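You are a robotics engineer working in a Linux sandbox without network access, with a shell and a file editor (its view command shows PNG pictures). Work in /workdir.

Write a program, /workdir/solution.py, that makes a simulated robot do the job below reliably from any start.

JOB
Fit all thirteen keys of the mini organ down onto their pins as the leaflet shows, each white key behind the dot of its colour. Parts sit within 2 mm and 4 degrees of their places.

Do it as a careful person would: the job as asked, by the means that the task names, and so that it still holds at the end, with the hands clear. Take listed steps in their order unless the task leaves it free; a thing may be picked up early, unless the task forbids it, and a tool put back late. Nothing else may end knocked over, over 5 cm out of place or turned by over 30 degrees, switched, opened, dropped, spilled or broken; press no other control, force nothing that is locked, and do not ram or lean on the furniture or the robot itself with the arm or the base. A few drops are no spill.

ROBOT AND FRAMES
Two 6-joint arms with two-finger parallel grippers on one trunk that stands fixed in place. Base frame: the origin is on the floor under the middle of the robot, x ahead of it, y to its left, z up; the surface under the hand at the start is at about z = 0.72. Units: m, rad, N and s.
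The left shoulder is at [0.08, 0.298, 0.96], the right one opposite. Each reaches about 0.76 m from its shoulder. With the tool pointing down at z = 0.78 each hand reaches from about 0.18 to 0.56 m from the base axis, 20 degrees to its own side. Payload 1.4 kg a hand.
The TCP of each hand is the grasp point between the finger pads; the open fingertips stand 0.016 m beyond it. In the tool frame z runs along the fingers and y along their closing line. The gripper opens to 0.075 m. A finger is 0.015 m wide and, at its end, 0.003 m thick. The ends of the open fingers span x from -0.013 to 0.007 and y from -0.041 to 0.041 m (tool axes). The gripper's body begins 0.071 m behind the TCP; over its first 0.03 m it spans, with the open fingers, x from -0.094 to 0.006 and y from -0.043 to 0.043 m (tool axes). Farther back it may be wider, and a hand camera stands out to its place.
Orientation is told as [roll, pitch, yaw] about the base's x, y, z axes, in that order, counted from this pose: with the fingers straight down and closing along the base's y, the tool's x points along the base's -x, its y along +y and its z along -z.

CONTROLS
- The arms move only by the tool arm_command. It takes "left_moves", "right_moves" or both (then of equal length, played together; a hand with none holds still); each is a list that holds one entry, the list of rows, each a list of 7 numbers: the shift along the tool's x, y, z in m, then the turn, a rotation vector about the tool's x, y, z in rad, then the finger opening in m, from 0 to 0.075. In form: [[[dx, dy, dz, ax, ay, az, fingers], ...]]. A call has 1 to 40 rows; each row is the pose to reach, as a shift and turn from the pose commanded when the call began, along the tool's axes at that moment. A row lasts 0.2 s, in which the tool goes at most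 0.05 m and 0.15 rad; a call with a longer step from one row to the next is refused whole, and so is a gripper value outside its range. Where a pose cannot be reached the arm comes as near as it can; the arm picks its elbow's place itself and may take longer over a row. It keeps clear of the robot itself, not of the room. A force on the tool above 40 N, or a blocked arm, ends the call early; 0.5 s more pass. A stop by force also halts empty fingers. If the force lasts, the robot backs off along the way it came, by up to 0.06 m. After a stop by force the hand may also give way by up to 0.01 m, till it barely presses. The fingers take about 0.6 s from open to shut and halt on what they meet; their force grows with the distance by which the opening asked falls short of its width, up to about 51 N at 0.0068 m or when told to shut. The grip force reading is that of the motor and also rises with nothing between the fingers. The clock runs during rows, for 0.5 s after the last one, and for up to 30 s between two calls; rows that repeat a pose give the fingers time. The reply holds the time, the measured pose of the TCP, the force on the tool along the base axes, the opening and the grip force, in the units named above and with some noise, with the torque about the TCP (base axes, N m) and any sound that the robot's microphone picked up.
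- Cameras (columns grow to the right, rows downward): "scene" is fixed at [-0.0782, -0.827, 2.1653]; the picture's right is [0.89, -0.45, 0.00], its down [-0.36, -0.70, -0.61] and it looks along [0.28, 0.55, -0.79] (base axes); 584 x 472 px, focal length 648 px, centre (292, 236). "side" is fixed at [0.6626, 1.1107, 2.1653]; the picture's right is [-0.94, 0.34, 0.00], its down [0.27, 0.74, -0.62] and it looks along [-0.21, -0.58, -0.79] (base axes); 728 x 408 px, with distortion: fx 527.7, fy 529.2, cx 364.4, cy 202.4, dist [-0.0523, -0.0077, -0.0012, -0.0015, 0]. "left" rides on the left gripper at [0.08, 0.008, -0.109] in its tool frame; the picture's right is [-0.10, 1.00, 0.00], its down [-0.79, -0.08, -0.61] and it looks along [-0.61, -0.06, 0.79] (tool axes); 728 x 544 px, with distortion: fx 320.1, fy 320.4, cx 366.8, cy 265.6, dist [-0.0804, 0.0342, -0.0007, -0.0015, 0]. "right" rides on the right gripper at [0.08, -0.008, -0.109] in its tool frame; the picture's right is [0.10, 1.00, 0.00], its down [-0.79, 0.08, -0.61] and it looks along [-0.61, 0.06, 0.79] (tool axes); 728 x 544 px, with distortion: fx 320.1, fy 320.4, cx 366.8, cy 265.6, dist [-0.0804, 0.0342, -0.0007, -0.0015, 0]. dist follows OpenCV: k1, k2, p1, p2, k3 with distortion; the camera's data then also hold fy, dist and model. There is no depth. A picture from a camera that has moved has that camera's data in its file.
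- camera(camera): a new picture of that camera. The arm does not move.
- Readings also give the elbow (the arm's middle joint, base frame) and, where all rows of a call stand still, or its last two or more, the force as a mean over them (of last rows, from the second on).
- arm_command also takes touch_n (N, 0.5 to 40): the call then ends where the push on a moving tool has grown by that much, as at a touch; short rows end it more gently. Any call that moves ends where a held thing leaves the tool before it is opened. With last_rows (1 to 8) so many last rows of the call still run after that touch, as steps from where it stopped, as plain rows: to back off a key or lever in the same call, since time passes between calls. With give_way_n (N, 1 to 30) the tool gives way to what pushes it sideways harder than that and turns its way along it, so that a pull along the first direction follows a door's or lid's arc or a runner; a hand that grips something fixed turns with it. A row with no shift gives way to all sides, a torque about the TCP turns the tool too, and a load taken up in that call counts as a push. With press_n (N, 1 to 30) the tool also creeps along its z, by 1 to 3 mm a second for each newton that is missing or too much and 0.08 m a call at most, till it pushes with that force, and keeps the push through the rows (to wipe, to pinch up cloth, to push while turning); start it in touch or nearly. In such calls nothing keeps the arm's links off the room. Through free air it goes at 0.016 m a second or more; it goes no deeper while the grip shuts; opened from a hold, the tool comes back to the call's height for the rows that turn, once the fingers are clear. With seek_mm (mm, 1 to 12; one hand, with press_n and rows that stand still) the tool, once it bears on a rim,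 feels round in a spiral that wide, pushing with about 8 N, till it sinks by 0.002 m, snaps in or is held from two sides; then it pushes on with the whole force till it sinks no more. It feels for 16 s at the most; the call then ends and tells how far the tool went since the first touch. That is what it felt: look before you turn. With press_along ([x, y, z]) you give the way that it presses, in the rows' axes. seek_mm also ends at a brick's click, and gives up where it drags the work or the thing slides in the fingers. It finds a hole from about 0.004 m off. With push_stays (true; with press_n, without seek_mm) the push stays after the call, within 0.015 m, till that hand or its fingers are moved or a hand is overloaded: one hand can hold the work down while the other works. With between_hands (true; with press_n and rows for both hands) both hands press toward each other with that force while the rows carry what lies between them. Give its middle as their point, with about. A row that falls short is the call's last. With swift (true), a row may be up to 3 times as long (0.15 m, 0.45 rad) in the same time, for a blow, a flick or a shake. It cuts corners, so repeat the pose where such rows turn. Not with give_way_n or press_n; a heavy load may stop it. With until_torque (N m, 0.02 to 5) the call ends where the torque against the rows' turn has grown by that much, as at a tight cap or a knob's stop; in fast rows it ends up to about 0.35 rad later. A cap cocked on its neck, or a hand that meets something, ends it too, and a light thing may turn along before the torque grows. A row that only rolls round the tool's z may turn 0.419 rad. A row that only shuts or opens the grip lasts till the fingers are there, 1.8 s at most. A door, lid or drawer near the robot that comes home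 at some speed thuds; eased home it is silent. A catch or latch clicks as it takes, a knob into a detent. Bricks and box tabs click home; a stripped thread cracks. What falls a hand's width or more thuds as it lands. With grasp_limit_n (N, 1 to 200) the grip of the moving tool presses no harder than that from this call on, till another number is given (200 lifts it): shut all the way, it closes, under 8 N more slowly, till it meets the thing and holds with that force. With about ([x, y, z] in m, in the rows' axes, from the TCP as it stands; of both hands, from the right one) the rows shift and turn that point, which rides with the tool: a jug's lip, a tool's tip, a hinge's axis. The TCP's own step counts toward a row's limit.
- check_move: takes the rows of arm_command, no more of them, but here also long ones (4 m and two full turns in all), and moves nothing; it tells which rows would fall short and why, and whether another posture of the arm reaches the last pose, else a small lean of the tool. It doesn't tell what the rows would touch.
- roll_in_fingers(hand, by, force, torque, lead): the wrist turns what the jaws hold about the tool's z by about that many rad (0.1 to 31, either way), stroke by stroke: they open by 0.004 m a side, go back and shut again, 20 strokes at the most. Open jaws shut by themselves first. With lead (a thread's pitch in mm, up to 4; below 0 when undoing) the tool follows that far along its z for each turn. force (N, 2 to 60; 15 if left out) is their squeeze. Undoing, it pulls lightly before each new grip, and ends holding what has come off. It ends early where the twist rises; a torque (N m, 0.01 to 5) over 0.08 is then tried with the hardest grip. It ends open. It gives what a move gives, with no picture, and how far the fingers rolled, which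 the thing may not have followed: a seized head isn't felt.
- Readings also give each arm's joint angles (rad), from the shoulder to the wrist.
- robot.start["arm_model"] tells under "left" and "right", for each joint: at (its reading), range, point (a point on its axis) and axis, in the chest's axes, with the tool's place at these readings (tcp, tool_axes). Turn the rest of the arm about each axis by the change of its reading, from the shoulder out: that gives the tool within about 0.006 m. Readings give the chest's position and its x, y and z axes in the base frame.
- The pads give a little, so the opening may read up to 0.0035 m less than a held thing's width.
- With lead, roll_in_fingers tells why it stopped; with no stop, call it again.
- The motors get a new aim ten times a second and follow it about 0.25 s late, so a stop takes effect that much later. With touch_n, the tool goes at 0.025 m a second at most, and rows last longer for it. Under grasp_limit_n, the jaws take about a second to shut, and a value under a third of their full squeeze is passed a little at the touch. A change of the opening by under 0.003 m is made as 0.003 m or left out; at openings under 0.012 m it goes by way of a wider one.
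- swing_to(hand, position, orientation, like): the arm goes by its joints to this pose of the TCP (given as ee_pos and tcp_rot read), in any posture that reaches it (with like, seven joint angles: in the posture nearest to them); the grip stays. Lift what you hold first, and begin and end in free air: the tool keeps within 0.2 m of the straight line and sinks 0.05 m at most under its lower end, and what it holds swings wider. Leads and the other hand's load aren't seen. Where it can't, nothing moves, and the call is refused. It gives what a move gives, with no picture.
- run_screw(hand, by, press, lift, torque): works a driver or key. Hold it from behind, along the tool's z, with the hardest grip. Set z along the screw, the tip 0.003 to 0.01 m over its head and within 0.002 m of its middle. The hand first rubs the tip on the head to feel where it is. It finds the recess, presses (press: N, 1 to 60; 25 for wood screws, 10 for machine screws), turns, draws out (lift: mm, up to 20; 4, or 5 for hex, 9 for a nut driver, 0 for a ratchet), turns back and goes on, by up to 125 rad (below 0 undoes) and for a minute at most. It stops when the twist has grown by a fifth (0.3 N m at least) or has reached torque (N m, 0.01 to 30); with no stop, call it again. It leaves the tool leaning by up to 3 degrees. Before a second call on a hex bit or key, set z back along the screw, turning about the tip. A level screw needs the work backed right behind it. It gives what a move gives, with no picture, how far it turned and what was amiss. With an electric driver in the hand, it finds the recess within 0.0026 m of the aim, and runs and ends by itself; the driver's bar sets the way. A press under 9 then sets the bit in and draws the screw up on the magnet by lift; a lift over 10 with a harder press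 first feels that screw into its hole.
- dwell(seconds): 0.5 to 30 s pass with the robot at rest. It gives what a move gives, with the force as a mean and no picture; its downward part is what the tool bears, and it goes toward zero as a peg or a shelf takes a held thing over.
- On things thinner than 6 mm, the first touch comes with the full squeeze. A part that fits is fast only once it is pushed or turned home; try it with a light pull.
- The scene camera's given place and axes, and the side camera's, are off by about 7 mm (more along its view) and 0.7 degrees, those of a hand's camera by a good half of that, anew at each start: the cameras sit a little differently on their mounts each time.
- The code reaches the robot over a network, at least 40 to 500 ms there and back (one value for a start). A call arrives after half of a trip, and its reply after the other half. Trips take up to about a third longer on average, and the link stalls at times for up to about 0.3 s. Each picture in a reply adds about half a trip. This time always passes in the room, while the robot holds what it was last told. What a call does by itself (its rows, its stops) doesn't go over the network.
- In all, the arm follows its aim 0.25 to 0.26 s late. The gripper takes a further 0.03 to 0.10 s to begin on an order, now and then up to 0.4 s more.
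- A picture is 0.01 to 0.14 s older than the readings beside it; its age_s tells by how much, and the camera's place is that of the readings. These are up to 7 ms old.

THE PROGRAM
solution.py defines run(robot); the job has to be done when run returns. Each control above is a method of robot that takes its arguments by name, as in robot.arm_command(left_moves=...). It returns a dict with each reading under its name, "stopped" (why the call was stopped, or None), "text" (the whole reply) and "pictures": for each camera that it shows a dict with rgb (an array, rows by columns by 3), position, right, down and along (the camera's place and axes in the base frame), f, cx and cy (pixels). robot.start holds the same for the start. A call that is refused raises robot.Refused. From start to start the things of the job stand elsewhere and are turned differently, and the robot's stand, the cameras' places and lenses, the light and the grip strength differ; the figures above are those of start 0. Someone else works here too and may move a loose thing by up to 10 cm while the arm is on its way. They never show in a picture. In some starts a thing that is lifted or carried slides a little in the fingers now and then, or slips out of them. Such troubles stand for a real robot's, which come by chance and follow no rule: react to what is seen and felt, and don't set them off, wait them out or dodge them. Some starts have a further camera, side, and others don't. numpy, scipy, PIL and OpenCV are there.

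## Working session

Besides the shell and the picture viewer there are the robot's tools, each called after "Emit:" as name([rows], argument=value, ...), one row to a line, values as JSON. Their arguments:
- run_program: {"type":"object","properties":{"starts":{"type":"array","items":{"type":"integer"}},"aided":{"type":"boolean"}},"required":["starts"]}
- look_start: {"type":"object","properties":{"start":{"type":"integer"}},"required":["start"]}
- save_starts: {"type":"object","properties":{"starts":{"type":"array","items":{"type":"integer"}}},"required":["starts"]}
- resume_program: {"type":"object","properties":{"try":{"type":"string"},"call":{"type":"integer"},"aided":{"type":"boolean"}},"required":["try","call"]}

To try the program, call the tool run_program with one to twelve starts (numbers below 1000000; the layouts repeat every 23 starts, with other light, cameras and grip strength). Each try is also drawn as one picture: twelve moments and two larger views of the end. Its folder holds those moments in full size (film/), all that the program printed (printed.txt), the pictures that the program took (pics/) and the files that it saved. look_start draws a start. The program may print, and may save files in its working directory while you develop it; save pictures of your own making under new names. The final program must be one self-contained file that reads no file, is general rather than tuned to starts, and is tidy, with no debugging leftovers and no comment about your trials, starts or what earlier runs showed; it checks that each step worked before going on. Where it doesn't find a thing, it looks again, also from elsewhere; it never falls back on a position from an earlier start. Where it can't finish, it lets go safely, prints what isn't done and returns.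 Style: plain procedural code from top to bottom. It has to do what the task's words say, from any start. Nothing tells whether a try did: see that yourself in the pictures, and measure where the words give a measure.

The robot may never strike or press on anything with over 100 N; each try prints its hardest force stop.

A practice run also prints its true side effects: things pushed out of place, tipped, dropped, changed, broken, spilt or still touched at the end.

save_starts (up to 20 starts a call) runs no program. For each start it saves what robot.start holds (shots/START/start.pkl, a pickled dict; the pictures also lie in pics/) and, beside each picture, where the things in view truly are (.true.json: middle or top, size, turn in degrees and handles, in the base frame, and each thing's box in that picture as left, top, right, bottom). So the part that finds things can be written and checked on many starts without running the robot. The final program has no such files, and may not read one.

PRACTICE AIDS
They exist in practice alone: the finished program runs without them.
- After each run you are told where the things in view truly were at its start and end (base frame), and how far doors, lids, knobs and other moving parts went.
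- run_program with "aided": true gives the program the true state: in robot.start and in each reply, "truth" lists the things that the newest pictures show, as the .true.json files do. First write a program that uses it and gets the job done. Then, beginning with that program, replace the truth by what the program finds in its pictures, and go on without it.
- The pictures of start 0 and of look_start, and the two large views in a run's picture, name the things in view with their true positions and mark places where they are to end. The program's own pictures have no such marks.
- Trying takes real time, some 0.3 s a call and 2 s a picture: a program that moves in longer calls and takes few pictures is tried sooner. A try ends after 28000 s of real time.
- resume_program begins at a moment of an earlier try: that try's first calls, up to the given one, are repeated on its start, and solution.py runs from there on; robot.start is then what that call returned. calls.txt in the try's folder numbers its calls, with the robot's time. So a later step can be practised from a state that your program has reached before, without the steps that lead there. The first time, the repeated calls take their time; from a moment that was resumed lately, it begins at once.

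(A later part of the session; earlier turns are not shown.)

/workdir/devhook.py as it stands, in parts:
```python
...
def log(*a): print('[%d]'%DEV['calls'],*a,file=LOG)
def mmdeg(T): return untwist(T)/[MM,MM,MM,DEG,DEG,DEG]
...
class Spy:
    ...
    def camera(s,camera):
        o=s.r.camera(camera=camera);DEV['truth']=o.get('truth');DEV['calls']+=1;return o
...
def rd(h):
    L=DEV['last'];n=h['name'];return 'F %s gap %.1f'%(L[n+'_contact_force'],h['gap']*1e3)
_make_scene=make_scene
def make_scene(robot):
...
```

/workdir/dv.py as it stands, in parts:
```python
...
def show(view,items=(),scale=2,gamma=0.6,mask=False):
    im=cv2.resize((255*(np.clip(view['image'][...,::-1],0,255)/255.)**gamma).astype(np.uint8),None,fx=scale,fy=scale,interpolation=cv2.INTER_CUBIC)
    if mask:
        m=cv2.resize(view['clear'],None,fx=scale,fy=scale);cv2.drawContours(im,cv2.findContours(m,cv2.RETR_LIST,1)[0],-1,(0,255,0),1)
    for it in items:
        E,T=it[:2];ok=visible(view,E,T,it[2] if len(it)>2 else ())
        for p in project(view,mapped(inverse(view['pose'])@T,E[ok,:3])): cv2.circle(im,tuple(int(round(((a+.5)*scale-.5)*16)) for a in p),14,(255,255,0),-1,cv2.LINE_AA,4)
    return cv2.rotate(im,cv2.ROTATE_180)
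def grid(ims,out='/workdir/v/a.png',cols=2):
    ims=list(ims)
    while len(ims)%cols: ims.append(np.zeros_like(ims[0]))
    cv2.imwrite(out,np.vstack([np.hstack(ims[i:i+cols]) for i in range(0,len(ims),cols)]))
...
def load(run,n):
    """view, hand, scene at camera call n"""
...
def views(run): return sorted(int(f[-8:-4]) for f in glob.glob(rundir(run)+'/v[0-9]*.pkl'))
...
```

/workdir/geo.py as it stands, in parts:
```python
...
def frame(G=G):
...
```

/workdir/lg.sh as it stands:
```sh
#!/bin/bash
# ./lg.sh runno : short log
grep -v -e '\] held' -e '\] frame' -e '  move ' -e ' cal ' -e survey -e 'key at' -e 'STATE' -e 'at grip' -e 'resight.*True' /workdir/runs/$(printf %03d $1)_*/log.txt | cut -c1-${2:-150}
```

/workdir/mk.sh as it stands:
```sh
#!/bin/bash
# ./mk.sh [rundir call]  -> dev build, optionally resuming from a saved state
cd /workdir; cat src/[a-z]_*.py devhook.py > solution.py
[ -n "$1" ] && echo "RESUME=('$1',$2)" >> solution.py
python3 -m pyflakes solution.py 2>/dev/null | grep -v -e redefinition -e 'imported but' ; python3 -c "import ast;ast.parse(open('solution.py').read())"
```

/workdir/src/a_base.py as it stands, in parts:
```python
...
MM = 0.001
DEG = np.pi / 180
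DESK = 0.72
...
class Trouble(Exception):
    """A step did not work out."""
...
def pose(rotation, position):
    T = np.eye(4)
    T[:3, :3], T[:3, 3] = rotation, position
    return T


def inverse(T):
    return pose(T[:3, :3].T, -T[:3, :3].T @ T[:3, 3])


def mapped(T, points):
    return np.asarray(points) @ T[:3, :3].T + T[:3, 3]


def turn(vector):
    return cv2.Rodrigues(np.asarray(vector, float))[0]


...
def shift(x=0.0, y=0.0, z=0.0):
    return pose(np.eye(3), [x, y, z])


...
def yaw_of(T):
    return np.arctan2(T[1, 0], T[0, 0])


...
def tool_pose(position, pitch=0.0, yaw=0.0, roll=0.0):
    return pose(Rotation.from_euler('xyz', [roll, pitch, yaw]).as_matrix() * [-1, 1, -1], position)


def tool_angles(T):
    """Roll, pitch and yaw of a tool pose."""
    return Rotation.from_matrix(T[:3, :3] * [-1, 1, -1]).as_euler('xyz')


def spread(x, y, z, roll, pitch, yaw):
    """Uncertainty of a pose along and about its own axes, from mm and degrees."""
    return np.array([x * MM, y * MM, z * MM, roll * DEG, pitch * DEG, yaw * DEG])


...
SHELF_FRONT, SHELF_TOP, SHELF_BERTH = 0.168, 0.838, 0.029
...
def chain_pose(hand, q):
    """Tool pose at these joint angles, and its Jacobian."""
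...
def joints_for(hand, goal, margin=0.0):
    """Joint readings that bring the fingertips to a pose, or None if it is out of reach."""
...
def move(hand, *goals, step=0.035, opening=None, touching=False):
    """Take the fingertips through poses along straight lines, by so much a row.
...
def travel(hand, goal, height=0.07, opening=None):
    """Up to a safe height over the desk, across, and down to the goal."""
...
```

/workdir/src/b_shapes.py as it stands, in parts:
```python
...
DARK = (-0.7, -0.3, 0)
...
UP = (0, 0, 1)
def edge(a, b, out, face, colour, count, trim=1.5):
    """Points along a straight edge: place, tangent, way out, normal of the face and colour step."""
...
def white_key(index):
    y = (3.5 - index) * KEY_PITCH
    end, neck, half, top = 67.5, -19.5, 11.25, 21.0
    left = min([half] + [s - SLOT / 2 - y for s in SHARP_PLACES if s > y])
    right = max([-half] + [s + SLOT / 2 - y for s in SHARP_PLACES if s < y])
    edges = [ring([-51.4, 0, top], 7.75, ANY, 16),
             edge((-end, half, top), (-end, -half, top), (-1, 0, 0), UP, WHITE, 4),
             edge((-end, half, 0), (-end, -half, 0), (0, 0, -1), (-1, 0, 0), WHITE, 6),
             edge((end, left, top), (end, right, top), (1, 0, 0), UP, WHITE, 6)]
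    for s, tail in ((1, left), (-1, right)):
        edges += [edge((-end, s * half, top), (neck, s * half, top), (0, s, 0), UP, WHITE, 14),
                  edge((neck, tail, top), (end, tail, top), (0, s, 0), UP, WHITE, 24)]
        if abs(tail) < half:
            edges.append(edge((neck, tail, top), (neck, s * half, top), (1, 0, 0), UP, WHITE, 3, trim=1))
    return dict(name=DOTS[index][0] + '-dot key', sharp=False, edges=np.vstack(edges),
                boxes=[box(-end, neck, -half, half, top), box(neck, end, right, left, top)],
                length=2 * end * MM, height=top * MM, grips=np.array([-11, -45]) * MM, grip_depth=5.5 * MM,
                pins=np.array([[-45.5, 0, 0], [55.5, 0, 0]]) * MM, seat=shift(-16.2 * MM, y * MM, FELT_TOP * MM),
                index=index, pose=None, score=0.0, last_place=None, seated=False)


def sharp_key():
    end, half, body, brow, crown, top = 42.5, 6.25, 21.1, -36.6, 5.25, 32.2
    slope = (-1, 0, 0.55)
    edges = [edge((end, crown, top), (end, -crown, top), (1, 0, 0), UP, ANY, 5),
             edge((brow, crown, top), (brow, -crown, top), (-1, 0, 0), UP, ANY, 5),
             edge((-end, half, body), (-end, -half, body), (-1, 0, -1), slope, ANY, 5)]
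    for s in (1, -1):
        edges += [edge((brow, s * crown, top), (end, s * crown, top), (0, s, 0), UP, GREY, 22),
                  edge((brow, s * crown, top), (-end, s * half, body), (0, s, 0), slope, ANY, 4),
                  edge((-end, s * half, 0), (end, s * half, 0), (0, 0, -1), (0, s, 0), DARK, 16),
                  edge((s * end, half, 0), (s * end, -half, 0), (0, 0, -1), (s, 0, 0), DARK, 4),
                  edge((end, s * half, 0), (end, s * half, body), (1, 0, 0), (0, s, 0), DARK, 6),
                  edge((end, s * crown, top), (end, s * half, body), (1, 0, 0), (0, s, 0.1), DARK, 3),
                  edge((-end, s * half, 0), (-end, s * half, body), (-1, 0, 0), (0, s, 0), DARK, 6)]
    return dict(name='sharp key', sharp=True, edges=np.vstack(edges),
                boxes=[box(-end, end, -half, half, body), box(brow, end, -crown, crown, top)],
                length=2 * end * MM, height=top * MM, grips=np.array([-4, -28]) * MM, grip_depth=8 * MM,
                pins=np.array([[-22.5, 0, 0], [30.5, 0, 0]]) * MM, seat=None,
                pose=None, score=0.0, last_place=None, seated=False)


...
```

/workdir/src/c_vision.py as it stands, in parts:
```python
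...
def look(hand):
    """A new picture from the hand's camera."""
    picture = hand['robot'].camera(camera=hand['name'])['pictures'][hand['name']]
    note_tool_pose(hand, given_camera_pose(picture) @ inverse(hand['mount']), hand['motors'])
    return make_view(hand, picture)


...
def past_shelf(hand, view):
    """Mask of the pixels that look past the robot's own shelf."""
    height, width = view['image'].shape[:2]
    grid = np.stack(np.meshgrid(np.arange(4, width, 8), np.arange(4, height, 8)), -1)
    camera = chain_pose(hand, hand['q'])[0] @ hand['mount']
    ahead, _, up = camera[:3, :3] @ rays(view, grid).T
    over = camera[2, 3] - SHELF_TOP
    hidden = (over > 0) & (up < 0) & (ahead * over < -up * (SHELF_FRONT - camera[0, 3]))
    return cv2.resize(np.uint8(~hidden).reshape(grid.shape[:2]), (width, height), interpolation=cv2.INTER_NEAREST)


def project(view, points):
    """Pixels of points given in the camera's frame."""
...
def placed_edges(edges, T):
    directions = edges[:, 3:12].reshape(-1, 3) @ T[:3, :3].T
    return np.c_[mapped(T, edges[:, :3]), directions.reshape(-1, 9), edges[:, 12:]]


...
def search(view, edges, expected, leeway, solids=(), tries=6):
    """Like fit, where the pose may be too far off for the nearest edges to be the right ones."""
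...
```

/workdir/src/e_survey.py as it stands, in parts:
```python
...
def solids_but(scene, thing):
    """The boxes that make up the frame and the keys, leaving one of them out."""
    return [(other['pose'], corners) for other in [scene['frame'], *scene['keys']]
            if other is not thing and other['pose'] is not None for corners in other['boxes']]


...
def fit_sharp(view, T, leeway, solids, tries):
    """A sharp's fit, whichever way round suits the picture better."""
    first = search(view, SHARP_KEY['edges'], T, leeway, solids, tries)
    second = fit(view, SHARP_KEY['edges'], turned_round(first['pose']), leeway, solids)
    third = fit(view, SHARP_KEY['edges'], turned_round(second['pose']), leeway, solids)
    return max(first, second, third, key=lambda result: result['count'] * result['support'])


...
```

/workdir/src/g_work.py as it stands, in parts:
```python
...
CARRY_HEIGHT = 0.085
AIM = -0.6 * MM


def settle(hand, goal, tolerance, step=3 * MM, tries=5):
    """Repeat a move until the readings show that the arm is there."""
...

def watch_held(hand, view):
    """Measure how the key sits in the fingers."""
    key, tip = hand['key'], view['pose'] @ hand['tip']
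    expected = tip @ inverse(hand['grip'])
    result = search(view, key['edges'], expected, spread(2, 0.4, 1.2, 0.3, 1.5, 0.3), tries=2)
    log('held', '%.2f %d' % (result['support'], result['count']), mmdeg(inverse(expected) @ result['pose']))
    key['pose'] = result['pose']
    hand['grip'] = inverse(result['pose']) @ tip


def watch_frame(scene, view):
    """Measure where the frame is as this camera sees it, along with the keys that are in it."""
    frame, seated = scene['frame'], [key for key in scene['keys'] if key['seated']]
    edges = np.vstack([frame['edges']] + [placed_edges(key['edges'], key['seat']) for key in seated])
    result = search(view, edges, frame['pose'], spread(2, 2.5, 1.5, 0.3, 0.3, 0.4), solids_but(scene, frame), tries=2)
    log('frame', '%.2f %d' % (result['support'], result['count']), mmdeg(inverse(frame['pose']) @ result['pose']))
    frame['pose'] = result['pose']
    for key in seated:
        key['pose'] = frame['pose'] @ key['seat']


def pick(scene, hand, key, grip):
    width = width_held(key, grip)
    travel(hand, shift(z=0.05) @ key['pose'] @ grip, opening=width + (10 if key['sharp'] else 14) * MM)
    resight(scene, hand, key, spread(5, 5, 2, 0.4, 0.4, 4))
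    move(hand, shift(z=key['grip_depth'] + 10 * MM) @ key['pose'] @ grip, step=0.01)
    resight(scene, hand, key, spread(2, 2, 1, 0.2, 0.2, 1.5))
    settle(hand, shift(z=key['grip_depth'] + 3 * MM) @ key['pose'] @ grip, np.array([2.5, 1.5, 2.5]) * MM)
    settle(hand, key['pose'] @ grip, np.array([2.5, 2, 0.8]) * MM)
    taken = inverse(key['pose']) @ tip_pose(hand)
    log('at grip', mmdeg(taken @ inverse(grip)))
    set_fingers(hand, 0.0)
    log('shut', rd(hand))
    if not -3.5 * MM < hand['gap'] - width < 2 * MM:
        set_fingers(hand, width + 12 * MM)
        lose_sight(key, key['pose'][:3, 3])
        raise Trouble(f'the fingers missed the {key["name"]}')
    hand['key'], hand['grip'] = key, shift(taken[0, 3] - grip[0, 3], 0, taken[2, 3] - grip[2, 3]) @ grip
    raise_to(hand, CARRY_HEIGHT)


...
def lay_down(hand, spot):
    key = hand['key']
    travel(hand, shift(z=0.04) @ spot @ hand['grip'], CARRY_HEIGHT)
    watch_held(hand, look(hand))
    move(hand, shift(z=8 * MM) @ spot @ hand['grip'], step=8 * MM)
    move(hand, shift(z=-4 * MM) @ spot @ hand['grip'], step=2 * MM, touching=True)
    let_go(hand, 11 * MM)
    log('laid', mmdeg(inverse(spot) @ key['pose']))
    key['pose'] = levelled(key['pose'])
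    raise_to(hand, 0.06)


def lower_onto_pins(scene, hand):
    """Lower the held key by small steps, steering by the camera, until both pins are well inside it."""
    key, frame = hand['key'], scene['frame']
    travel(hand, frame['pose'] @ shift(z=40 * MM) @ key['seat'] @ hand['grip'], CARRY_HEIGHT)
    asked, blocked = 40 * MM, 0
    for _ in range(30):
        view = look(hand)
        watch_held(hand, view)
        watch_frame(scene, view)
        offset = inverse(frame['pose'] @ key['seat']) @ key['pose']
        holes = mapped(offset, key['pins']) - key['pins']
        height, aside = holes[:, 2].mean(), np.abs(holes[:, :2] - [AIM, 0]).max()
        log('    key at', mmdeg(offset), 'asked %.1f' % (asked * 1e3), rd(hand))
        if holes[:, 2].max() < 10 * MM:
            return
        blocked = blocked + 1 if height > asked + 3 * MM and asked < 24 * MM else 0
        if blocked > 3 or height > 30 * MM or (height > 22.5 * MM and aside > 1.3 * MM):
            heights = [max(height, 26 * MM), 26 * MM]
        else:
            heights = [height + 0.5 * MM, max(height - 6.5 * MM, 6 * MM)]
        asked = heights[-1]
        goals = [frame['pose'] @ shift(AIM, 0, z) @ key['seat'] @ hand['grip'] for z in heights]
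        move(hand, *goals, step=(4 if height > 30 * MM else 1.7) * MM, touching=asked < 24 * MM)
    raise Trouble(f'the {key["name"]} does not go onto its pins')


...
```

```bash
cd /workdir && ./lg.sh 23; grep -e 'key at' -e '=====' runs/023_*/log.txt | sed -n '8,24p' | cut -c1-150
```

```text
[298] ===== black-dot key left [0.   0.15 0.  ] -0.011 (array([0.27, 0.24]), np.float64(-48.000000000000036))
[308] shut F [-0.4, 0.2, 1.3] gap 21.4
[315] laid [-0.99 -0.45  0.76 -0.39  0.36  0.03]
[316] ===== black-dot key left [0. 0. 0.] -0.011 None
[325] shut F [0.2, -1.0, -0.2] gap 21.4
[343] pressed [ 0.25 -0.84  0.41] F [-4.5, 4.6, 2.9] gap 0.0
[344] ===== sharp key left [0. 0. 0.] -0.004 None
[351] shut F [-0.9, 0.4, 0.8] gap 11.0
[371] pressed [ 2.47 -2.44 -0.2 ] F [0.9, -0.2, 3.5] gap 0.0
[372] ===== sharp key left [0. 0. 0.] -0.004 None
[379] shut F [0.3, -0.7, 1.3] gap 10.6
[401] pressed [-0.98 -2.43 -0.23] F [-1.4, -0.7, 2.9] gap 0.0
[402] ===== sharp key left [0. 0. 0.] -0.004 None
[404] resight sharp key False 0.40 12 [-0.13  0.97  0.04 -0.01 -0.    0.05]
[404] TROUBLE the sharp key is not where it was
[409] ===== sharp key left [0. 0. 0.] -0.004 None
[411] resight sharp key False 0.50 15 [ 0.01 -0.95  0.07 -0.   -0.    0.1 ]
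[411] TROUBLE the sharp key is not where it was
[416] ===== sharp key left [0. 0. 0.] -0.004 None
[418] resight sharp key False 0.47 15 [-0.8  -0.98 -0.14 -0.    0.   -0.4 ]
[418] TROUBLE the sharp key is not where it was
[423] ===== sharp key left [0. 0. 0.] -0.004 None
[425] resight sharp key False 0.59 19 [-0.28 -1.94  0.09 -0.01  0.    1.29]
[425] TROUBLE the sharp key is not where it was
[430] ===== sharp key left [0. 0. 0.] -0.004 None
[432] resight sharp key False 0.50 15 [-1.03 -0.61  0.09 -0.01 -0.01 -1.14]
[432] TROUBLE the sharp key is not where it was
[437] ===== sharp key left [0. 0. 0.] -0.004 None
[439] resight sharp key False 0.53 16 [-0.6  -1.17 -0.06 -0.02  0.    0.45]
[439] TROUBLE the sharp key is not where it was
[439] ===== sharp key left [0. 0. 0.] -0.004 None
[446] shut F [0.2, 0.7, 1.8] gap 10.4
[509] TROUBLE the sharp key does not go onto its pins
[514] END 10 seated 538s
[344] ===== sharp key left [0. 0. 0.] -0.004 None
[355]     key at [ 2.9  -2.13 41.67 -0.43 -0.8   0.3 ] asked 40.0 F [1.5, -0.4, 0.2] gap 11.0
[357]     key at [-2.77 -0.56 25.76  0.06  1.16 -0.31] asked 26.0 F [0.0, 0.1, 0.1] gap 11.0
[359]     key at [-2.55  0.71 22.26  0.31  0.38 -0.09] asked 26.0 F [1.0, 0.1, 0.1] gap 11.0
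[361]     key at [ 0.84  0.02 18.37 -0.25 -0.04  0.17] asked 15.7 F [0.7, 0.5, 0.0] gap 11.0
[363]     key at [ 0.04 -1.17 13.85  0.16 -0.9  -0.13] asked 11.9 F [-0.1, 0.6, -0.1] gap 11.0
[365]     key at [ 1.19 -0.77  7.72  0.13  0.58 -0.15] asked 7.4 F [-0.3, -0.6, 0.2] gap 10.9
[372] ===== sharp key left [0. 0. 0.] -0.004 None
[383]     key at [ 1.7   0.64 39.02  0.16  0.32  0.07] asked 40.0 F [0.1, -0.2, -0.4] gap 10.6
[385]     key at [-0.7  -0.93 23.98  0.23  0.65 -0.06] asked 26.0 F [-1.0, 0.8, 0.6] gap 10.6
[387]     key at [-0.8  -0.27 15.51 -0.05  0.14  0.3 ] asked 17.4 F [0.3, -0.2, -0.6] gap 10.6
[389]     key at [-1.42 -0.95 11.36  0.05 -0.2  -0.29] asked 9.0 F [0.8, 0.5, 0.5] gap 10.6
[391]     key at [-0.75 -0.44 10.78  0.25 -0.34  0.08] asked 6.0 F [-1.2, 0.8, 1.2] gap 10.6
[393]     key at [ 0.65 -0.28  9.62  0.04 -0.82  0.14] asked 6.0 F [-1.4, 0.9, 0.9] gap 10.6
[395]     key at [ 2.18 -0.35  7.73  0.21 -2.94  0.17] asked 6.0 F [0.2, 0.0, 0.6] gap 10.6
[402] ===== sharp key left [0. 0. 0.] -0.004 None
[409] ===== sharp key left [0. 0. 0.] -0.004 None
```

```bash
cd /workdir && awk -F'[][]' '$2>=446 && $2<=475' runs/023_*/log.txt | grep -e 'key at' -e held | cut -c1-130 | head -28; cat > sv.py <<'EOF'
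# sv.py run n n n : show views with the held key / frame overlay
from dv import *
run=int(sys.argv[1]);ims=[]
V=views(run)
for n in map(int,sys.argv[2:]):
    n=min(V,key=lambda v:abs(v-n));v,h,sc=load(run,n)
    nx=[m for m in V if m>n]
    items=[]
    if h['key'] is not None: items.append((h['key']['edges'],v['pose']@h['tip']@inverse(h['grip'])))
    items+=[(k['edges'],k['pose']) for k in sc['keys'] if k['pose'] is not None and not k['seated'] and k is not h['key']]
    im=show(v,items,scale=1);cv2.putText(im,str(n),(10,30),0,1,(0,255,0),2);ims.append(im)
grid(ims)
EOF
python3 sv.py 23 404 454 460 470
```

```text
[450] held 0.49 23 [-3.63  0.1  -0.49 -0.03 -3.5  -0.06]
[450]     key at [-4.76  1.79 37.07  0.37 -3.6   0.08] asked 40.0 F [-0.5, 0.3, 0.2] gap 10.4
[452] held 0.40 19 [-1.18 -0.01  0.29  0.01  1.26 -0.02]
[452]     key at [-2.5  -1.2  25.43 -0.13  1.19 -0.02] asked 26.0 F [2.7, -1.2, -1.0] gap 10.4
[454] held 0.43 20 [-0.12  0.05  0.07 -0.01  0.33 -0.03]
[454]     key at [-2.17  0.85 24.49 -0.    0.69 -0.05] asked 26.0 F [1.7, -2.2, -0.8] gap 10.4
[456] held 0.40 19 [-1.01  0.01  0.15 -0.    1.16 -0.02]
[456]     key at [-2.44  0.25 25.01 -0.12  1.67 -0.08] asked 26.0 F [0.8, -0.5, -1.0] gap 10.4
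[458] held 0.30 14 [-1.78  0.08  0.15 -0.02  2.32 -0.03]
[458]     key at [-2.68 -0.06 25.57  0.35  2.61 -0.34] asked 26.0 F [1.2, -1.1, -0.8] gap 10.4
[460] held 0.31 15 [-3.12 -0.11 -0.19  0.03 -2.95  0.03]
[460]     key at [-2.56 -0.91 26.74  0.08 -2.92 -0.1 ] asked 26.0 F [2.2, -0.5, 0.2] gap 10.4
[462] held 0.22 11 [-3.58  0.05 -0.24 -0.01 -0.02 -0.05]
[462]     key at [-1.56 -0.28 25.66 -0.39 -0.46  0.2 ] asked 26.0 F [-1.5, 1.4, 0.0] gap 10.4
[464] held 0.25 13 [-0.47 -0.04 -0.    0.01 -0.02 -0.  ]
[464]     key at [-1.43  0.83 19.11  0.1  -0.01  0.29] asked 19.2 F [4.1, -1.7, -0.2] gap 10.4
[466] held 0.25 13 [-0.48  0.48 -0.57 -0.12 -0.91 -0.2 ]
[466]     key at [-1.27  1.04 18.35 -0.11 -1.01 -0.22] asked 12.6 F [-0.5, 0.2, 3.0] gap 10.4
[468] held 0.17 9 [-0.67  0.01  0.05 -0.    0.91 -0.02]
[468]     key at [-1.48  0.43 19.22  0.1   0.71  0.01] asked 11.9 F [-3.1, 3.1, 2.8] gap 10.4
[470] held 0.25 13 [ 0.02  0.04  0.04 -0.01  0.06 -0.03]
[470]     key at [-1.36  0.27 18.46 -0.09  0.03  0.06] asked 12.7 F [3.3, -1.4, 2.7] gap 10.4
[472] held 0.21 11 [-0.46  0.13 -0.09 -0.04 -0.02 -0.06]
[472]     key at [-1.4   0.18 18.2  -0.32 -0.06 -0.06] asked 12.0 F [2.1, -1.2, 6.0] gap 10.4
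[474] held 0.19 10 [-1.03  0.03 -0.03 -0.01  0.21 -0.03]
[474]     key at [-1.83 -0.26 21.92 -0.16  0.28 -0.13] asked 26.0 F [-0.5, 1.2, -1.0] gap 10.4
```

View /workdir/v/a.png

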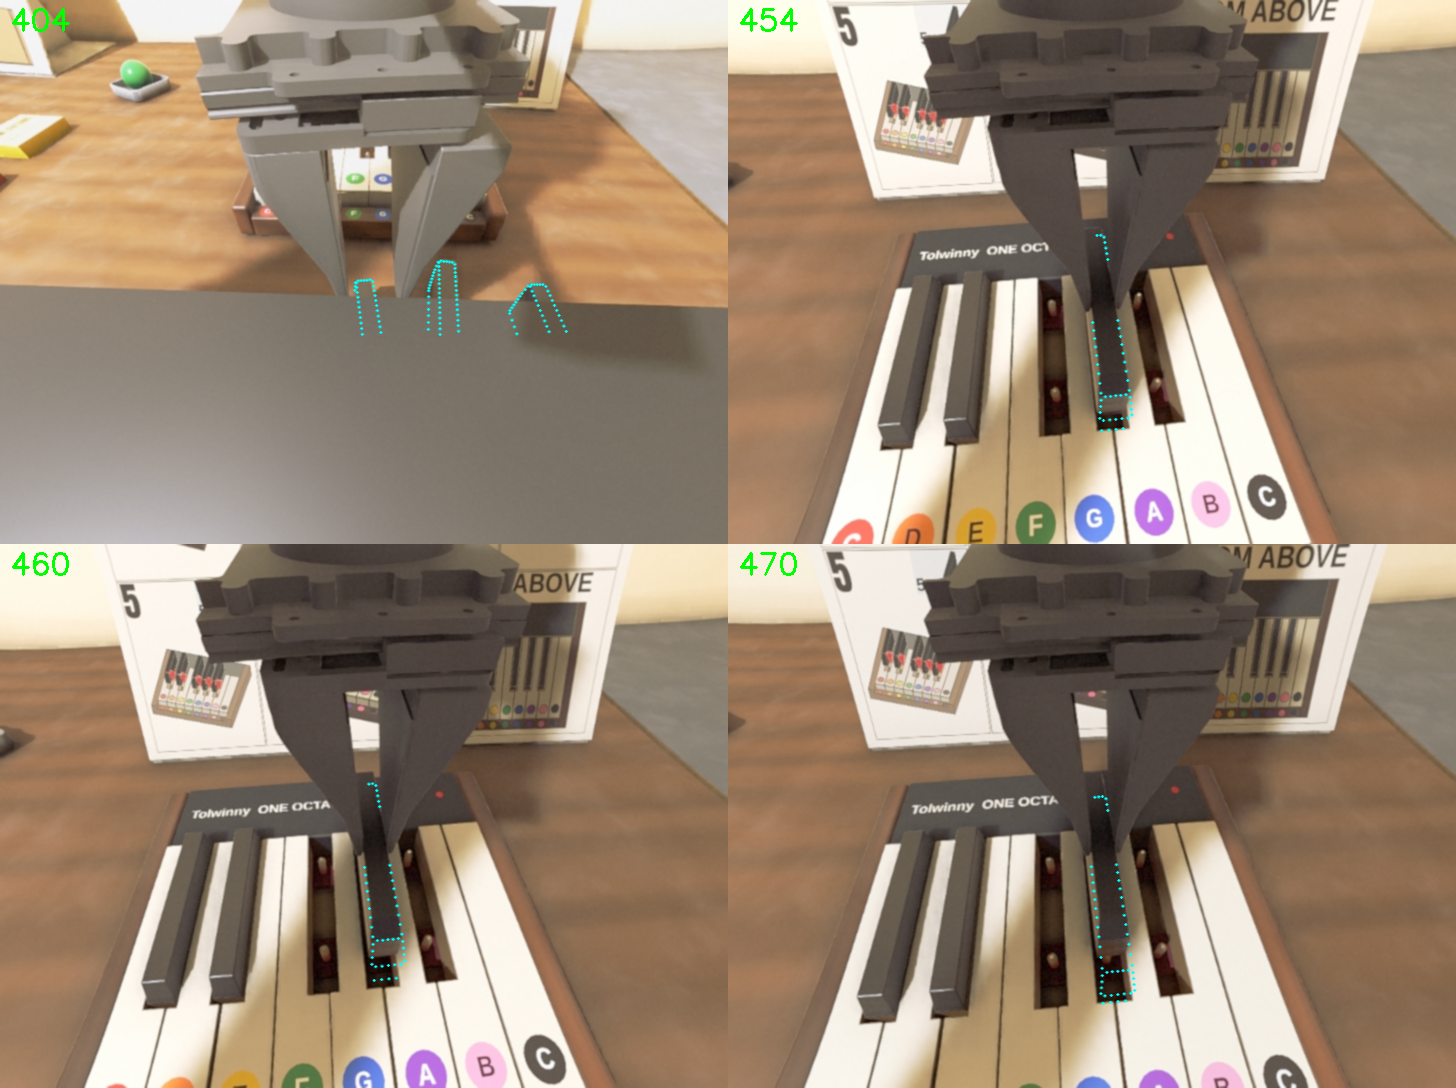

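```bash
cd /workdir && python3 - <<'EOF'
p='/workdir/src/c_vision.py';s=open(p).read()
s=s.replace("(SHELF_FRONT - camera[0, 3])","(SHELF_FRONT + 7 * MM - camera[0, 3])")
open(p,'w').write(s)

p='/workdir/src/b_shapes.py';s=open(p).read()
s=s.replace("""sharp=False, edges=np.vstack(edges),""","""sharp=False, edges=np.vstack(edges), edges_in_frame=np.vstack(edges),""")
s=s.replace("""    return dict(name='sharp key', sharp=True, edges=np.vstack(edges),
""","""    # Among the white keys it is a dark outline.
    outline = [edge((-end, half, 0), (-end, -half, 0), (0, 0, -1), (-1, 0, 0), DARK, 12), *edges[:3]]
    for s in (1, -1):
        outline += [edge((-end, s * half, body), (end, s * half, body), (0, s, 0), UP, DARK, 24),
                    edge((-end, s * half, 0), (-end, s * half, body), (0, s, 0), (-1, 0, 0), DARK, 8)]
    return dict(name='sharp key', sharp=True, edges=np.vstack(edges), edges_in_frame=np.vstack(outline),
""")
open(p,'w').write(s)

p='/workdir/src/g_work.py';s=open(p).read()
a=s.index('def watch_held');b=s.index('def watch_frame')
s=s[:a]+'''def watch_held(hand, view, edges, leeway, tries):
    """How the key sits in the fingers, as the picture shows it."""
    tip = view['pose'] @ hand['tip']
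    expected = tip @ inverse(hand['grip'])
    result = search(view, edges, expected, leeway, tries=tries)
    log('held', '%.2f %d' % (result['support'], result['count']), mmdeg(inverse(expected) @ result['pose']))
    return inverse(result['pose']) @ tip


'''+s[b:]
s=s.replace("placed_edges(key['edges'], key['seat'])","placed_edges(key['edges_in_frame'], key['seat'])")
s=s.replace('''def pick(scene''','''def peering(hand, goal):
    """The pose, leaning inward as far as it takes for the camera to see past the shelf."""
    roll, pitch, yaw = tool_angles(goal)
    for lean in np.arange(pitch, 0.5, 0.05):
        leaning = tool_pose(goal[:3, 3], lean, yaw, roll)
        q = joints_for(hand, leaning)
        if q is None:
            break
        goal = leaning
        if mapped(chain_pose(hand, q)[0], hand['mount'][:3, 3])[0] > SHELF_FRONT + 7 * MM:
            break
    return goal


def pick(scene''')
s=s.replace("travel(hand, shift(z=0.05) @ key['pose'] @ grip, opening","travel(hand, peering(hand, shift(z=0.05) @ key['pose'] @ grip), opening")
s=s.replace("move(hand, shift(z=key['grip_depth'] + 10 * MM) @ key['pose'] @ grip, step=0.01)","move(hand, peering(hand, shift(z=key['grip_depth'] + 12 * MM) @ key['pose'] @ grip), step=0.01)")
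s=s.replace("""    log('at grip', mmdeg(taken @ inverse(grip)))
""","""    log('at grip', mmdeg(taken @ inverse(grip)))
    if taken[2, 3] > grip[2, 3] + 2 * MM:
        raise Trouble(f'the fingers do not get down beside the {key["name"]}')
""")
s=s.replace("    watch_held(hand, look(hand))\n","    hand['grip'] = watch_held(hand, look(hand), key['edges'], SLID, tries=4)\n")
s=s.replace("AIM = -0.6 * MM\n","AIM = -0.6 * MM\nSLID = spread(2.5, 0.4, 1.2, 0.8, 2, 0.4)\nNUDGED = spread(0.8, 0.3, 0.8, 0.3, 1.2, 0.3)\n")
a=s.index("    travel(hand, frame['pose'] @ shift(z=40 * MM) @ key['seat']");b=s.index("        offset = inverse(frame['pose'] @ key['seat'])")
s=s[:a]+'''    # A sharp is first held over the fronts of the white keys, against which it shows well.
    forward = (22 - 30 * tool_angles(hand['grip'])[1]) * MM if key['sharp'] else 0
    travel(hand, frame['pose'] @ shift(-forward, 0, 40 * MM) @ key['seat'] @ hand['grip'], CARRY_HEIGHT)
    view = look(hand)
    grip = hand['grip'] = watch_held(hand, view, key['edges_in_frame'], SLID, tries=4)
    asked, blocked = 40 * MM, 0
    for _ in range(30):
        watch_frame(scene, view)
        key['pose'] = view['pose'] @ hand['tip'] @ inverse(grip)
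'''+s[b:]
s=s.replace("""        goals = [frame['pose'] @ shift(AIM, 0, z) @ key['seat'] @ hand['grip'] for z in heights]
        move(hand, *goals, step=(4 if height > 30 * MM else 1.7) * MM, touching=asked < 24 * MM)
""","""        goals = [frame['pose'] @ shift(AIM, 0, z) @ key['seat'] @ grip for z in heights]
        move(hand, *goals, step=(4 if height > 30 * MM else 1.7) * MM, touching=asked < 24 * MM)
        view = look(hand)
        if not key['sharp']:
            grip = watch_held(hand, view, key['edges'], NUDGED, tries=1)
""")
s=s.replace("'asked %.1f' % (asked * 1e3), rd(hand))","'asked %.1f' % (asked * 1e3), rd(hand), tru(key))")
open(p,'w').write(s)

p='/workdir/devhook.py';s=open(p).read()
s=s.replace("_make_scene=make_scene","""def tru(key):
    th=DEV['truth']
    if not th: return ''
    th=[t for t in (th['things'] if isinstance(th,dict) else th) if 'size' in t]
    f=[t for t in th if t['name']=='key frame'];k=[t for t in th if t['name']==key['name']]
    if f: DEV['tf']=f[0]
    if 'tf' not in DEV or not k: return ''
    tp=lambda t,dz:pose(turn([0,0,np.radians(t['yaw']+90)]),np.array(t['centre'])-[0,0,dz])
    F=tp(DEV['tf'],DEV['tf']['centre'][2]-DESK);mine=inverse(DEV['scene']['frame']['pose'])@key['pose']
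    K=min((inverse(F)@tp(t,key['height']/2) for t in k),key=lambda K:np.linalg.norm(K[:3,3]-mine[:3,3]))
    return 'ERR '+str(np.r_[(mine[:3,3]-K[:3,3])*1e3,(yaw_of(mine)-yaw_of(K))/DEG].round(1))
_make_scene=make_scene""")
open(p,'w').write(s)
EOF
python3 - <<'EOF'
import pickle,glob
f=sorted(glob.glob('/workdir/runs/019_start8/v0*.pkl'))[30];t=pickle.load(open(f,'rb'))['truth'];print(type(t),str(t)[:700])
EOF
ls runs/023_start8/state*; sed -n '1,3p' runs/023_start8/calls.txt; grep -n '^34[3-5] ' runs/023_start8/calls.txt
```

```text
<class 'list'> [{'name': 'red-dot key', 'centre': [0.406, 0.131, 0.787], 'size': [0.022, 0.135, 0.021], 'yaw': -90.0, 'tilt': 1, 'foot_top_z': [0.776, 0.798]}, {'name': 'orange-dot key', 'centre': [0.481, -0.107, 0.73], 'size': [0.022, 0.135, 0.021], 'yaw': -81.0, 'tilt': 0, 'foot_top_z': [0.72, 0.741]}, {'name': 'yellow-dot key', 'centre': [0.504, 0.251, 0.73], 'size': [0.023, 0.135, 0.021], 'yaw': -89.0, 'tilt': 0, 'foot_top_z': [0.72, 0.741]}, {'name': 'green-dot key', 'centre': [0.253, -0.209, 0.73], 'size': [0.022, 0.135, 0.021], 'yaw': -92.0, 'tilt': 0, 'foot_top_z': [0.72, 0.741]}, {'name': 'blue-dot key', 'centre': [0.297, -0.123, 0.73], 'size': [0.022, 0.135, 0.021], 'yaw': -92.0, 'tilt': 0, 'foot
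runs/023_start8/state0298.pkl
runs/023_start8/state0344.pkl
runs/023_start8/state0372.pkl
runs/023_start8/state0402.pkl
runs/023_start8/state0439.pkl
1 2.2 s arm_command
2 5.5 s arm_command
3 7.0 s arm_command
343:343 597.2 s camera
344:344 599.0 s arm_command
345:345 601.6 s arm_command
```

```bash
cd /workdir && ./mk.sh 023_start8 344
```

```text
(no output)
```

Emit:
resume_program(try="023_start8", call=344, aided=true)

```text
start 8: the program crashed; ended at 791 s after 120 calls; force stops 0; side effects: none; picture: runs/024_start8/film.png
truly, at the start (base frame, m): red-dot key middle [0.302, 0.312, 0.73], turned -104.0 degrees; orange-dot key middle [0.481, -0.107, 0.73], turned -81.0 degrees; yellow-dot key middle [0.504, 0.251, 0.73], turned -89.0 degrees; green-dot key middle [0.253, -0.209, 0.73], turned -92.0 degrees; blue-dot key middle [0.297, -0.123, 0.73], turned -92.0 degrees; purple-dot key middle [0.483, 0.31, 0.73], turned -99.0 degrees; pink-dot key middle [0.443, -0.183, 0.73], turned -84.0 degrees; black-dot key middle [0.246, 0.21, 0.73], turned -83.0 degrees; sharp key middle [0.235, 0.154, 0.736], turned -95.0 degrees; sharp key middle [0.243, 0.088, 0.736], turned -92.0 degrees; sharp key middle [0.21, 0.046, 0.736], turned -82.0 degrees; sharp key middle [0.228, 0.0, 0.736], turned -96.0 degrees; sharp key middle [0.211, -0.062, 0.736], turned -87.0 degrees; key frame middle [0.422, 0.05, 0.736], turned -90.0 degrees; leaflet middle [0.689, -0.001, 0.853], turned -92.0 degrees; badge box middle [0.363, 0.455, 0.728], turned 7.0 degrees
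truly, at the end (base frame, m): red-dot key middle [0.405, 0.132, 0.746], turned -90.0 degrees; orange-dot key middle [0.406, 0.109, 0.746], turned -90.0 degrees; yellow-dot key middle [0.406, 0.085, 0.746], turned -90.0 degrees; green-dot key middle [0.406, 0.062, 0.746], turned -90.0 degrees; blue-dot key middle [0.405, 0.038, 0.746], turned -90.0 degrees; purple-dot key middle [0.405, 0.015, 0.746], turned -90.0 degrees; pink-dot key middle [0.406, -0.009, 0.746], turned -90.0 degrees; black-dot key middle [0.405, -0.033, 0.746], turned -90.0 degrees; sharp key middle [0.431, 0.123, 0.752], turned -90.0 degrees; sharp key middle [0.431, 0.095, 0.752], turned -90.0 degrees; sharp key middle [0.431, 0.053, 0.752], turned -90.0 degrees; sharp key middle [0.43, 0.026, 0.752], turned -90.0 degrees; sharp key middle [0.211, -0.062, 0.736], turned -87.0 degrees; key frame middle [0.422, 0.05, 0.736], turned -90.0 degrees
truly, parts that move: brown mailer right inner wall turns from 90 (shut) to 0 (open) degrees: 0 at the start, 0 to 0 on the way, 0 at the end
Not done: the left arm refused a move: row 1 steps farther than a row can; nothing moved
Traceback (most recent call last):
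  File "solution.py", line 208, in send
    reply = hand['robot'].arm_command(**{hand['name'] + '_moves': [rows]})
  File "solution.py", line 1273, in f
    DEV['calls']+=1;o=getattr(s.r,k)(**kw);DEV['last']=o
                      ~~~~~~~~~~~~~~^^^^^^
Refused: row 1 steps farther than a row can; nothing moved

During handling of the above exception, another exception occurred:

Traceback (most recent call last):
  File "solution.py", line 1317, in run
    try: _run(robot)
         ~~~~^^^^^^^
  File "solution.py", line 1249, in run
    park(hand)
    ~~~~^^^^^^
  File "solution.py", line 281, in park
    raise_to(hand, 0.12)
    ~~~~~~~~^^^^^^^^^^^^
  File "solution.py", line 265, in raise_to
    move(hand, within_reach(hand, shift(z=rise) @ tip), step=0.02)
    ~~~~^^^^^^^^^^^^^^^^^^^^^^^^^^^^^^^^^^^^^^^^^^^^^^^^^^^^^^^^^^
  File "solution.py", line 248, in move
    send(hand, rows)
    ~~~~^^^^^^^^^^^^
  File "solution.py", line 210, in send
    raise Trouble(f'the {hand["name"]} arm refused a move: {refusal}')
<run_path>.Trouble: the left arm refused a move: row 1 steps farther than a row can; nothing moved
```

```bash
cd /workdir && grep -e 'key at' -e '=====' -e held -e TROU -e resight -e 'at grip' -e END -e pressed runs/024_*/log.txt | sed -e 's/ *key at//' -e 's/F \[.*\] gap/g/' -e 's/  */ /g'| cut -c1-130 | head -70
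```

```text
[344] ===== sharp key left [0. 0. 0.] -0.004 None
[346] resight sharp key True 0.74 51 [-3.81 2.29 0.84 -0. -0.01 0.19]
[348] resight sharp key True 0.61 45 [-0.53 -0.23 -0.32 0.01 0.01 -0.29]
[350] at grip [-1.38 -1.78 -0.76 0. 0.1 -0.19]
[355] held 0.77 51 [ 2.77 0.15 0.47 0.43 -0.97 -0.13]
[355] [-16.88 -0.56 41.17 0.05 -1.09 0.06] asked 40.0 g 10.6 ERR [-0.4 -0.5 2.3 -0.9]
[357] [-0.69 -0.24 24.92 0.34 0.07 0.19] asked 26.0 g 10.6 ERR [-0.2 -0.1 2. -0.8]
[359] [-0.7 0.05 17.75 0.16 0.31 -0.3 ] asked 18.4 g 10.6 ERR [-0.2 0.1 1.9 -0.3]
[361] [ 0.43 -0.48 11.5 -0.02 0.25 -0.12] asked 11.2 g 10.6 ERR [-0.1 -0.4 1.6 -0.1]
[363] [-0.1 -0.4 6.54 -0.15 -0.11 -0.05] asked 6.0 g 10.6 ERR [ 0.4 -0.3 1.6 -0.1]
[369] pressed [-0.61 -0.84 -0.18] g 0.0
[370] ===== sharp key left [0. 0. 0.] -0.004 None
[372] resight sharp key True 0.74 50 [ 0.13 2.2 -1.48 0.01 0.08 0.35]
[374] resight sharp key True 0.76 56 [0.05 0.72 0.24 0. 0.02 0.39]
[376] at grip [-0.78 1.6 -0.08 0.15 0.02 -0.04]
[381] held 0.66 43 [ 0.05 -0.23 0.58 0.4 -0.18 0.06]
[381] [-22.31 2.05 41.29 0.71 -0.04 0.42] asked 40.0 g 10.9 ERR [ 0.2 -0.6 0.4 -0.6]
[383] [ 0.45 -0.24 25.33 -0.16 -0.01 0.13] asked 26.0 g 10.9 ERR [-0. -0.8 0.4 -0.9]
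[385] [-0.16 -2.25 20.93 -0.22 -0.19 -0.26] asked 18.8 g 10.9 ERR [ 0.3 -0.9 0. -0.3]
[387] [ 0.35 0.32 13.03 -0.24 -0.06 0.1 ] asked 14.4 g 10.9 ERR [-0.1 -0.3 0.1 -0.9]
[389] [ 0.09 -0.69 5.42 -0.02 -0.5 -0. ] asked 6.5 g 10.9 ERR [ 0.6 -0.3 0.5 -0. ]
[395] pressed [ 1.09 0.05 -0.12] g 0.0
[396] ===== sharp key left [0. 0. 0.] -0.004 None
[398] resight sharp key True 0.85 47 [-0.76 1.07 -0.3 -0.03 0.05 0.92]
[400] resight sharp key True 0.85 41 [ 0.02 0.64 0.04 -0.01 0. 0.05]
[405] at grip [ 0.56 -0.76 -0.07 -0.12 0.07 -0.07]
[410] held 0.76 51 [ 0.67 -0.25 0.54 0.47 0.35 -0.2 ]
[410] [-20.56 0.16 40.37 0.82 0.29 -0.22] asked 40.0 g 10.9 ERR [-0.1 -0.2 -0.5 -0.2]
[412] [-2.19 -0.6 27.24 0.24 0.1 0.1 ] asked 26.0 g 10.9 ERR [ 0.3 -0. -0.7 -0.9]
[414] [-2.78 0.91 21.89 0.09 0.24 -0.3 ] asked 26.0 g 10.9 ERR [ 0.7 -0.5 -1. -0.3]
[416] [-0.17 0.03 20.02 -0.12 -0.13 0.08] asked 15.4 g 10.9 ERR [ 0.3 -0.4 -0.9 -0.9]
[418] [-0.35 -1.02 14.13 -0.01 0.07 -0.08] asked 13.5 g 10.9 ERR [ 0.1 -0.4 -0.8 -0.1]
[420] [ 0.23 -0.4 9.81 0.07 -0.02 -0.01] asked 7.6 g 10.9 ERR [ 0.7 -0.8 -1.1 -1. ]
[426] pressed [-0.21 -0.28 -0.19] g 0.0
[427] ===== sharp key left [0. 0. 0.] -0.004 None
[429] resight sharp key True 0.84 59 [ 0.81 -0.52 -0.53 -0.01 -0.03 -0.23]
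[431] resight sharp key True 0.79 55 [ 0.22 0.2 -0.35 -0. 0.04 0.03]
[434] at grip [ 0.87 -0.75 -0.04 -0.08 0.04 0.18]
[439] held 0.86 57 [ 0.37 -0.37 0.94 0.42 1.58 -0.03]
[439] [-21.65 0.39 39.98 0.66 1.75 0.14] asked 40.0 g 10.9 ERR [-0.1 -0.1 -0.9 0.2]
[441] [-0.22 -1.88 26.34 -0.01 -0.09 0.05] asked 26.0 g 10.9 ERR [ 0.3 -0.4 -0.6 0.1]
[443] [-1.31 0.11 24.19 0.05 0.01 0.05] asked 26.0 g 10.9 ERR [ 0.2 -0.4 -0.7 0.1]
[445] [-1.27 1. 17.16 0.11 0.34 0.02] asked 17.7 g 10.9 ERR [ 0.2 -0.5 -0.7 0. ]
[447] [-0.96 -0.32 11.08 -0.1 0.04 -0.1 ] asked 10.6 g 10.9 ERR [ 0.5 0.2 -0.8 -0.1]
[449] [ 0.13 -0.29 7.09 0.06 -0.1 -0.12] asked 6.0 g 10.9 ERR [ 0.6 0.2 -0.8 -0.1]
[455] pressed [-0.03 -1.1 -0.24] g 0.0
[456] ===== sharp key left [ 0. -0.05 0. ] -0.004 None
[458] resight sharp key True 0.88 51 [ 4.11 -0.65 1.75 0.03 -0.01 -179.77]
[458] TROUBLE the sharp key lies the other way round
[458] ===== sharp key left [ 0. -0.05 0. ] -0.004 None
[460] resight sharp key True 0.66 62 [ 2.88 -1.14 0.04 -0.2 -0.08 -0.91]
[461] TROUBLE the left arm refused a move: row 1 steps farther than a row can; nothing moved
```

```bash
cd /workdir && cat > t25.py <<'EOF'
from dv import *
ims=[]
for run,n in ((24,458),(24,460),(24,398),(24,372)):
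    v,h,sc=load(run,n);tip=v['pose']@h['tip']
    k=min([k for k in sc['keys'] if k['pose'] is not None and not k['seated']],key=lambda k:np.linalg.norm(k['pose'][:2,3]-tip[:2,3]))
    r=fit_sharp(v,k['pose'],spread(5,5,2,.4,.4,4),solids_but(sc,k),6)
    c=project(v,mapped(inverse(v['pose'])@r['pose'],[0,0,.02]));c=np.array([728,544])-c
    for it in ([],[(k['edges'],r['pose'])]):
        im=show(v,it,scale=2,gamma=.5);ims.append(cv2.getRectSubPix(im,(360,520),tuple(2*c)))
grid(ims,cols=4)
EOF
python3 t25.py
```

```text
(no output)
```

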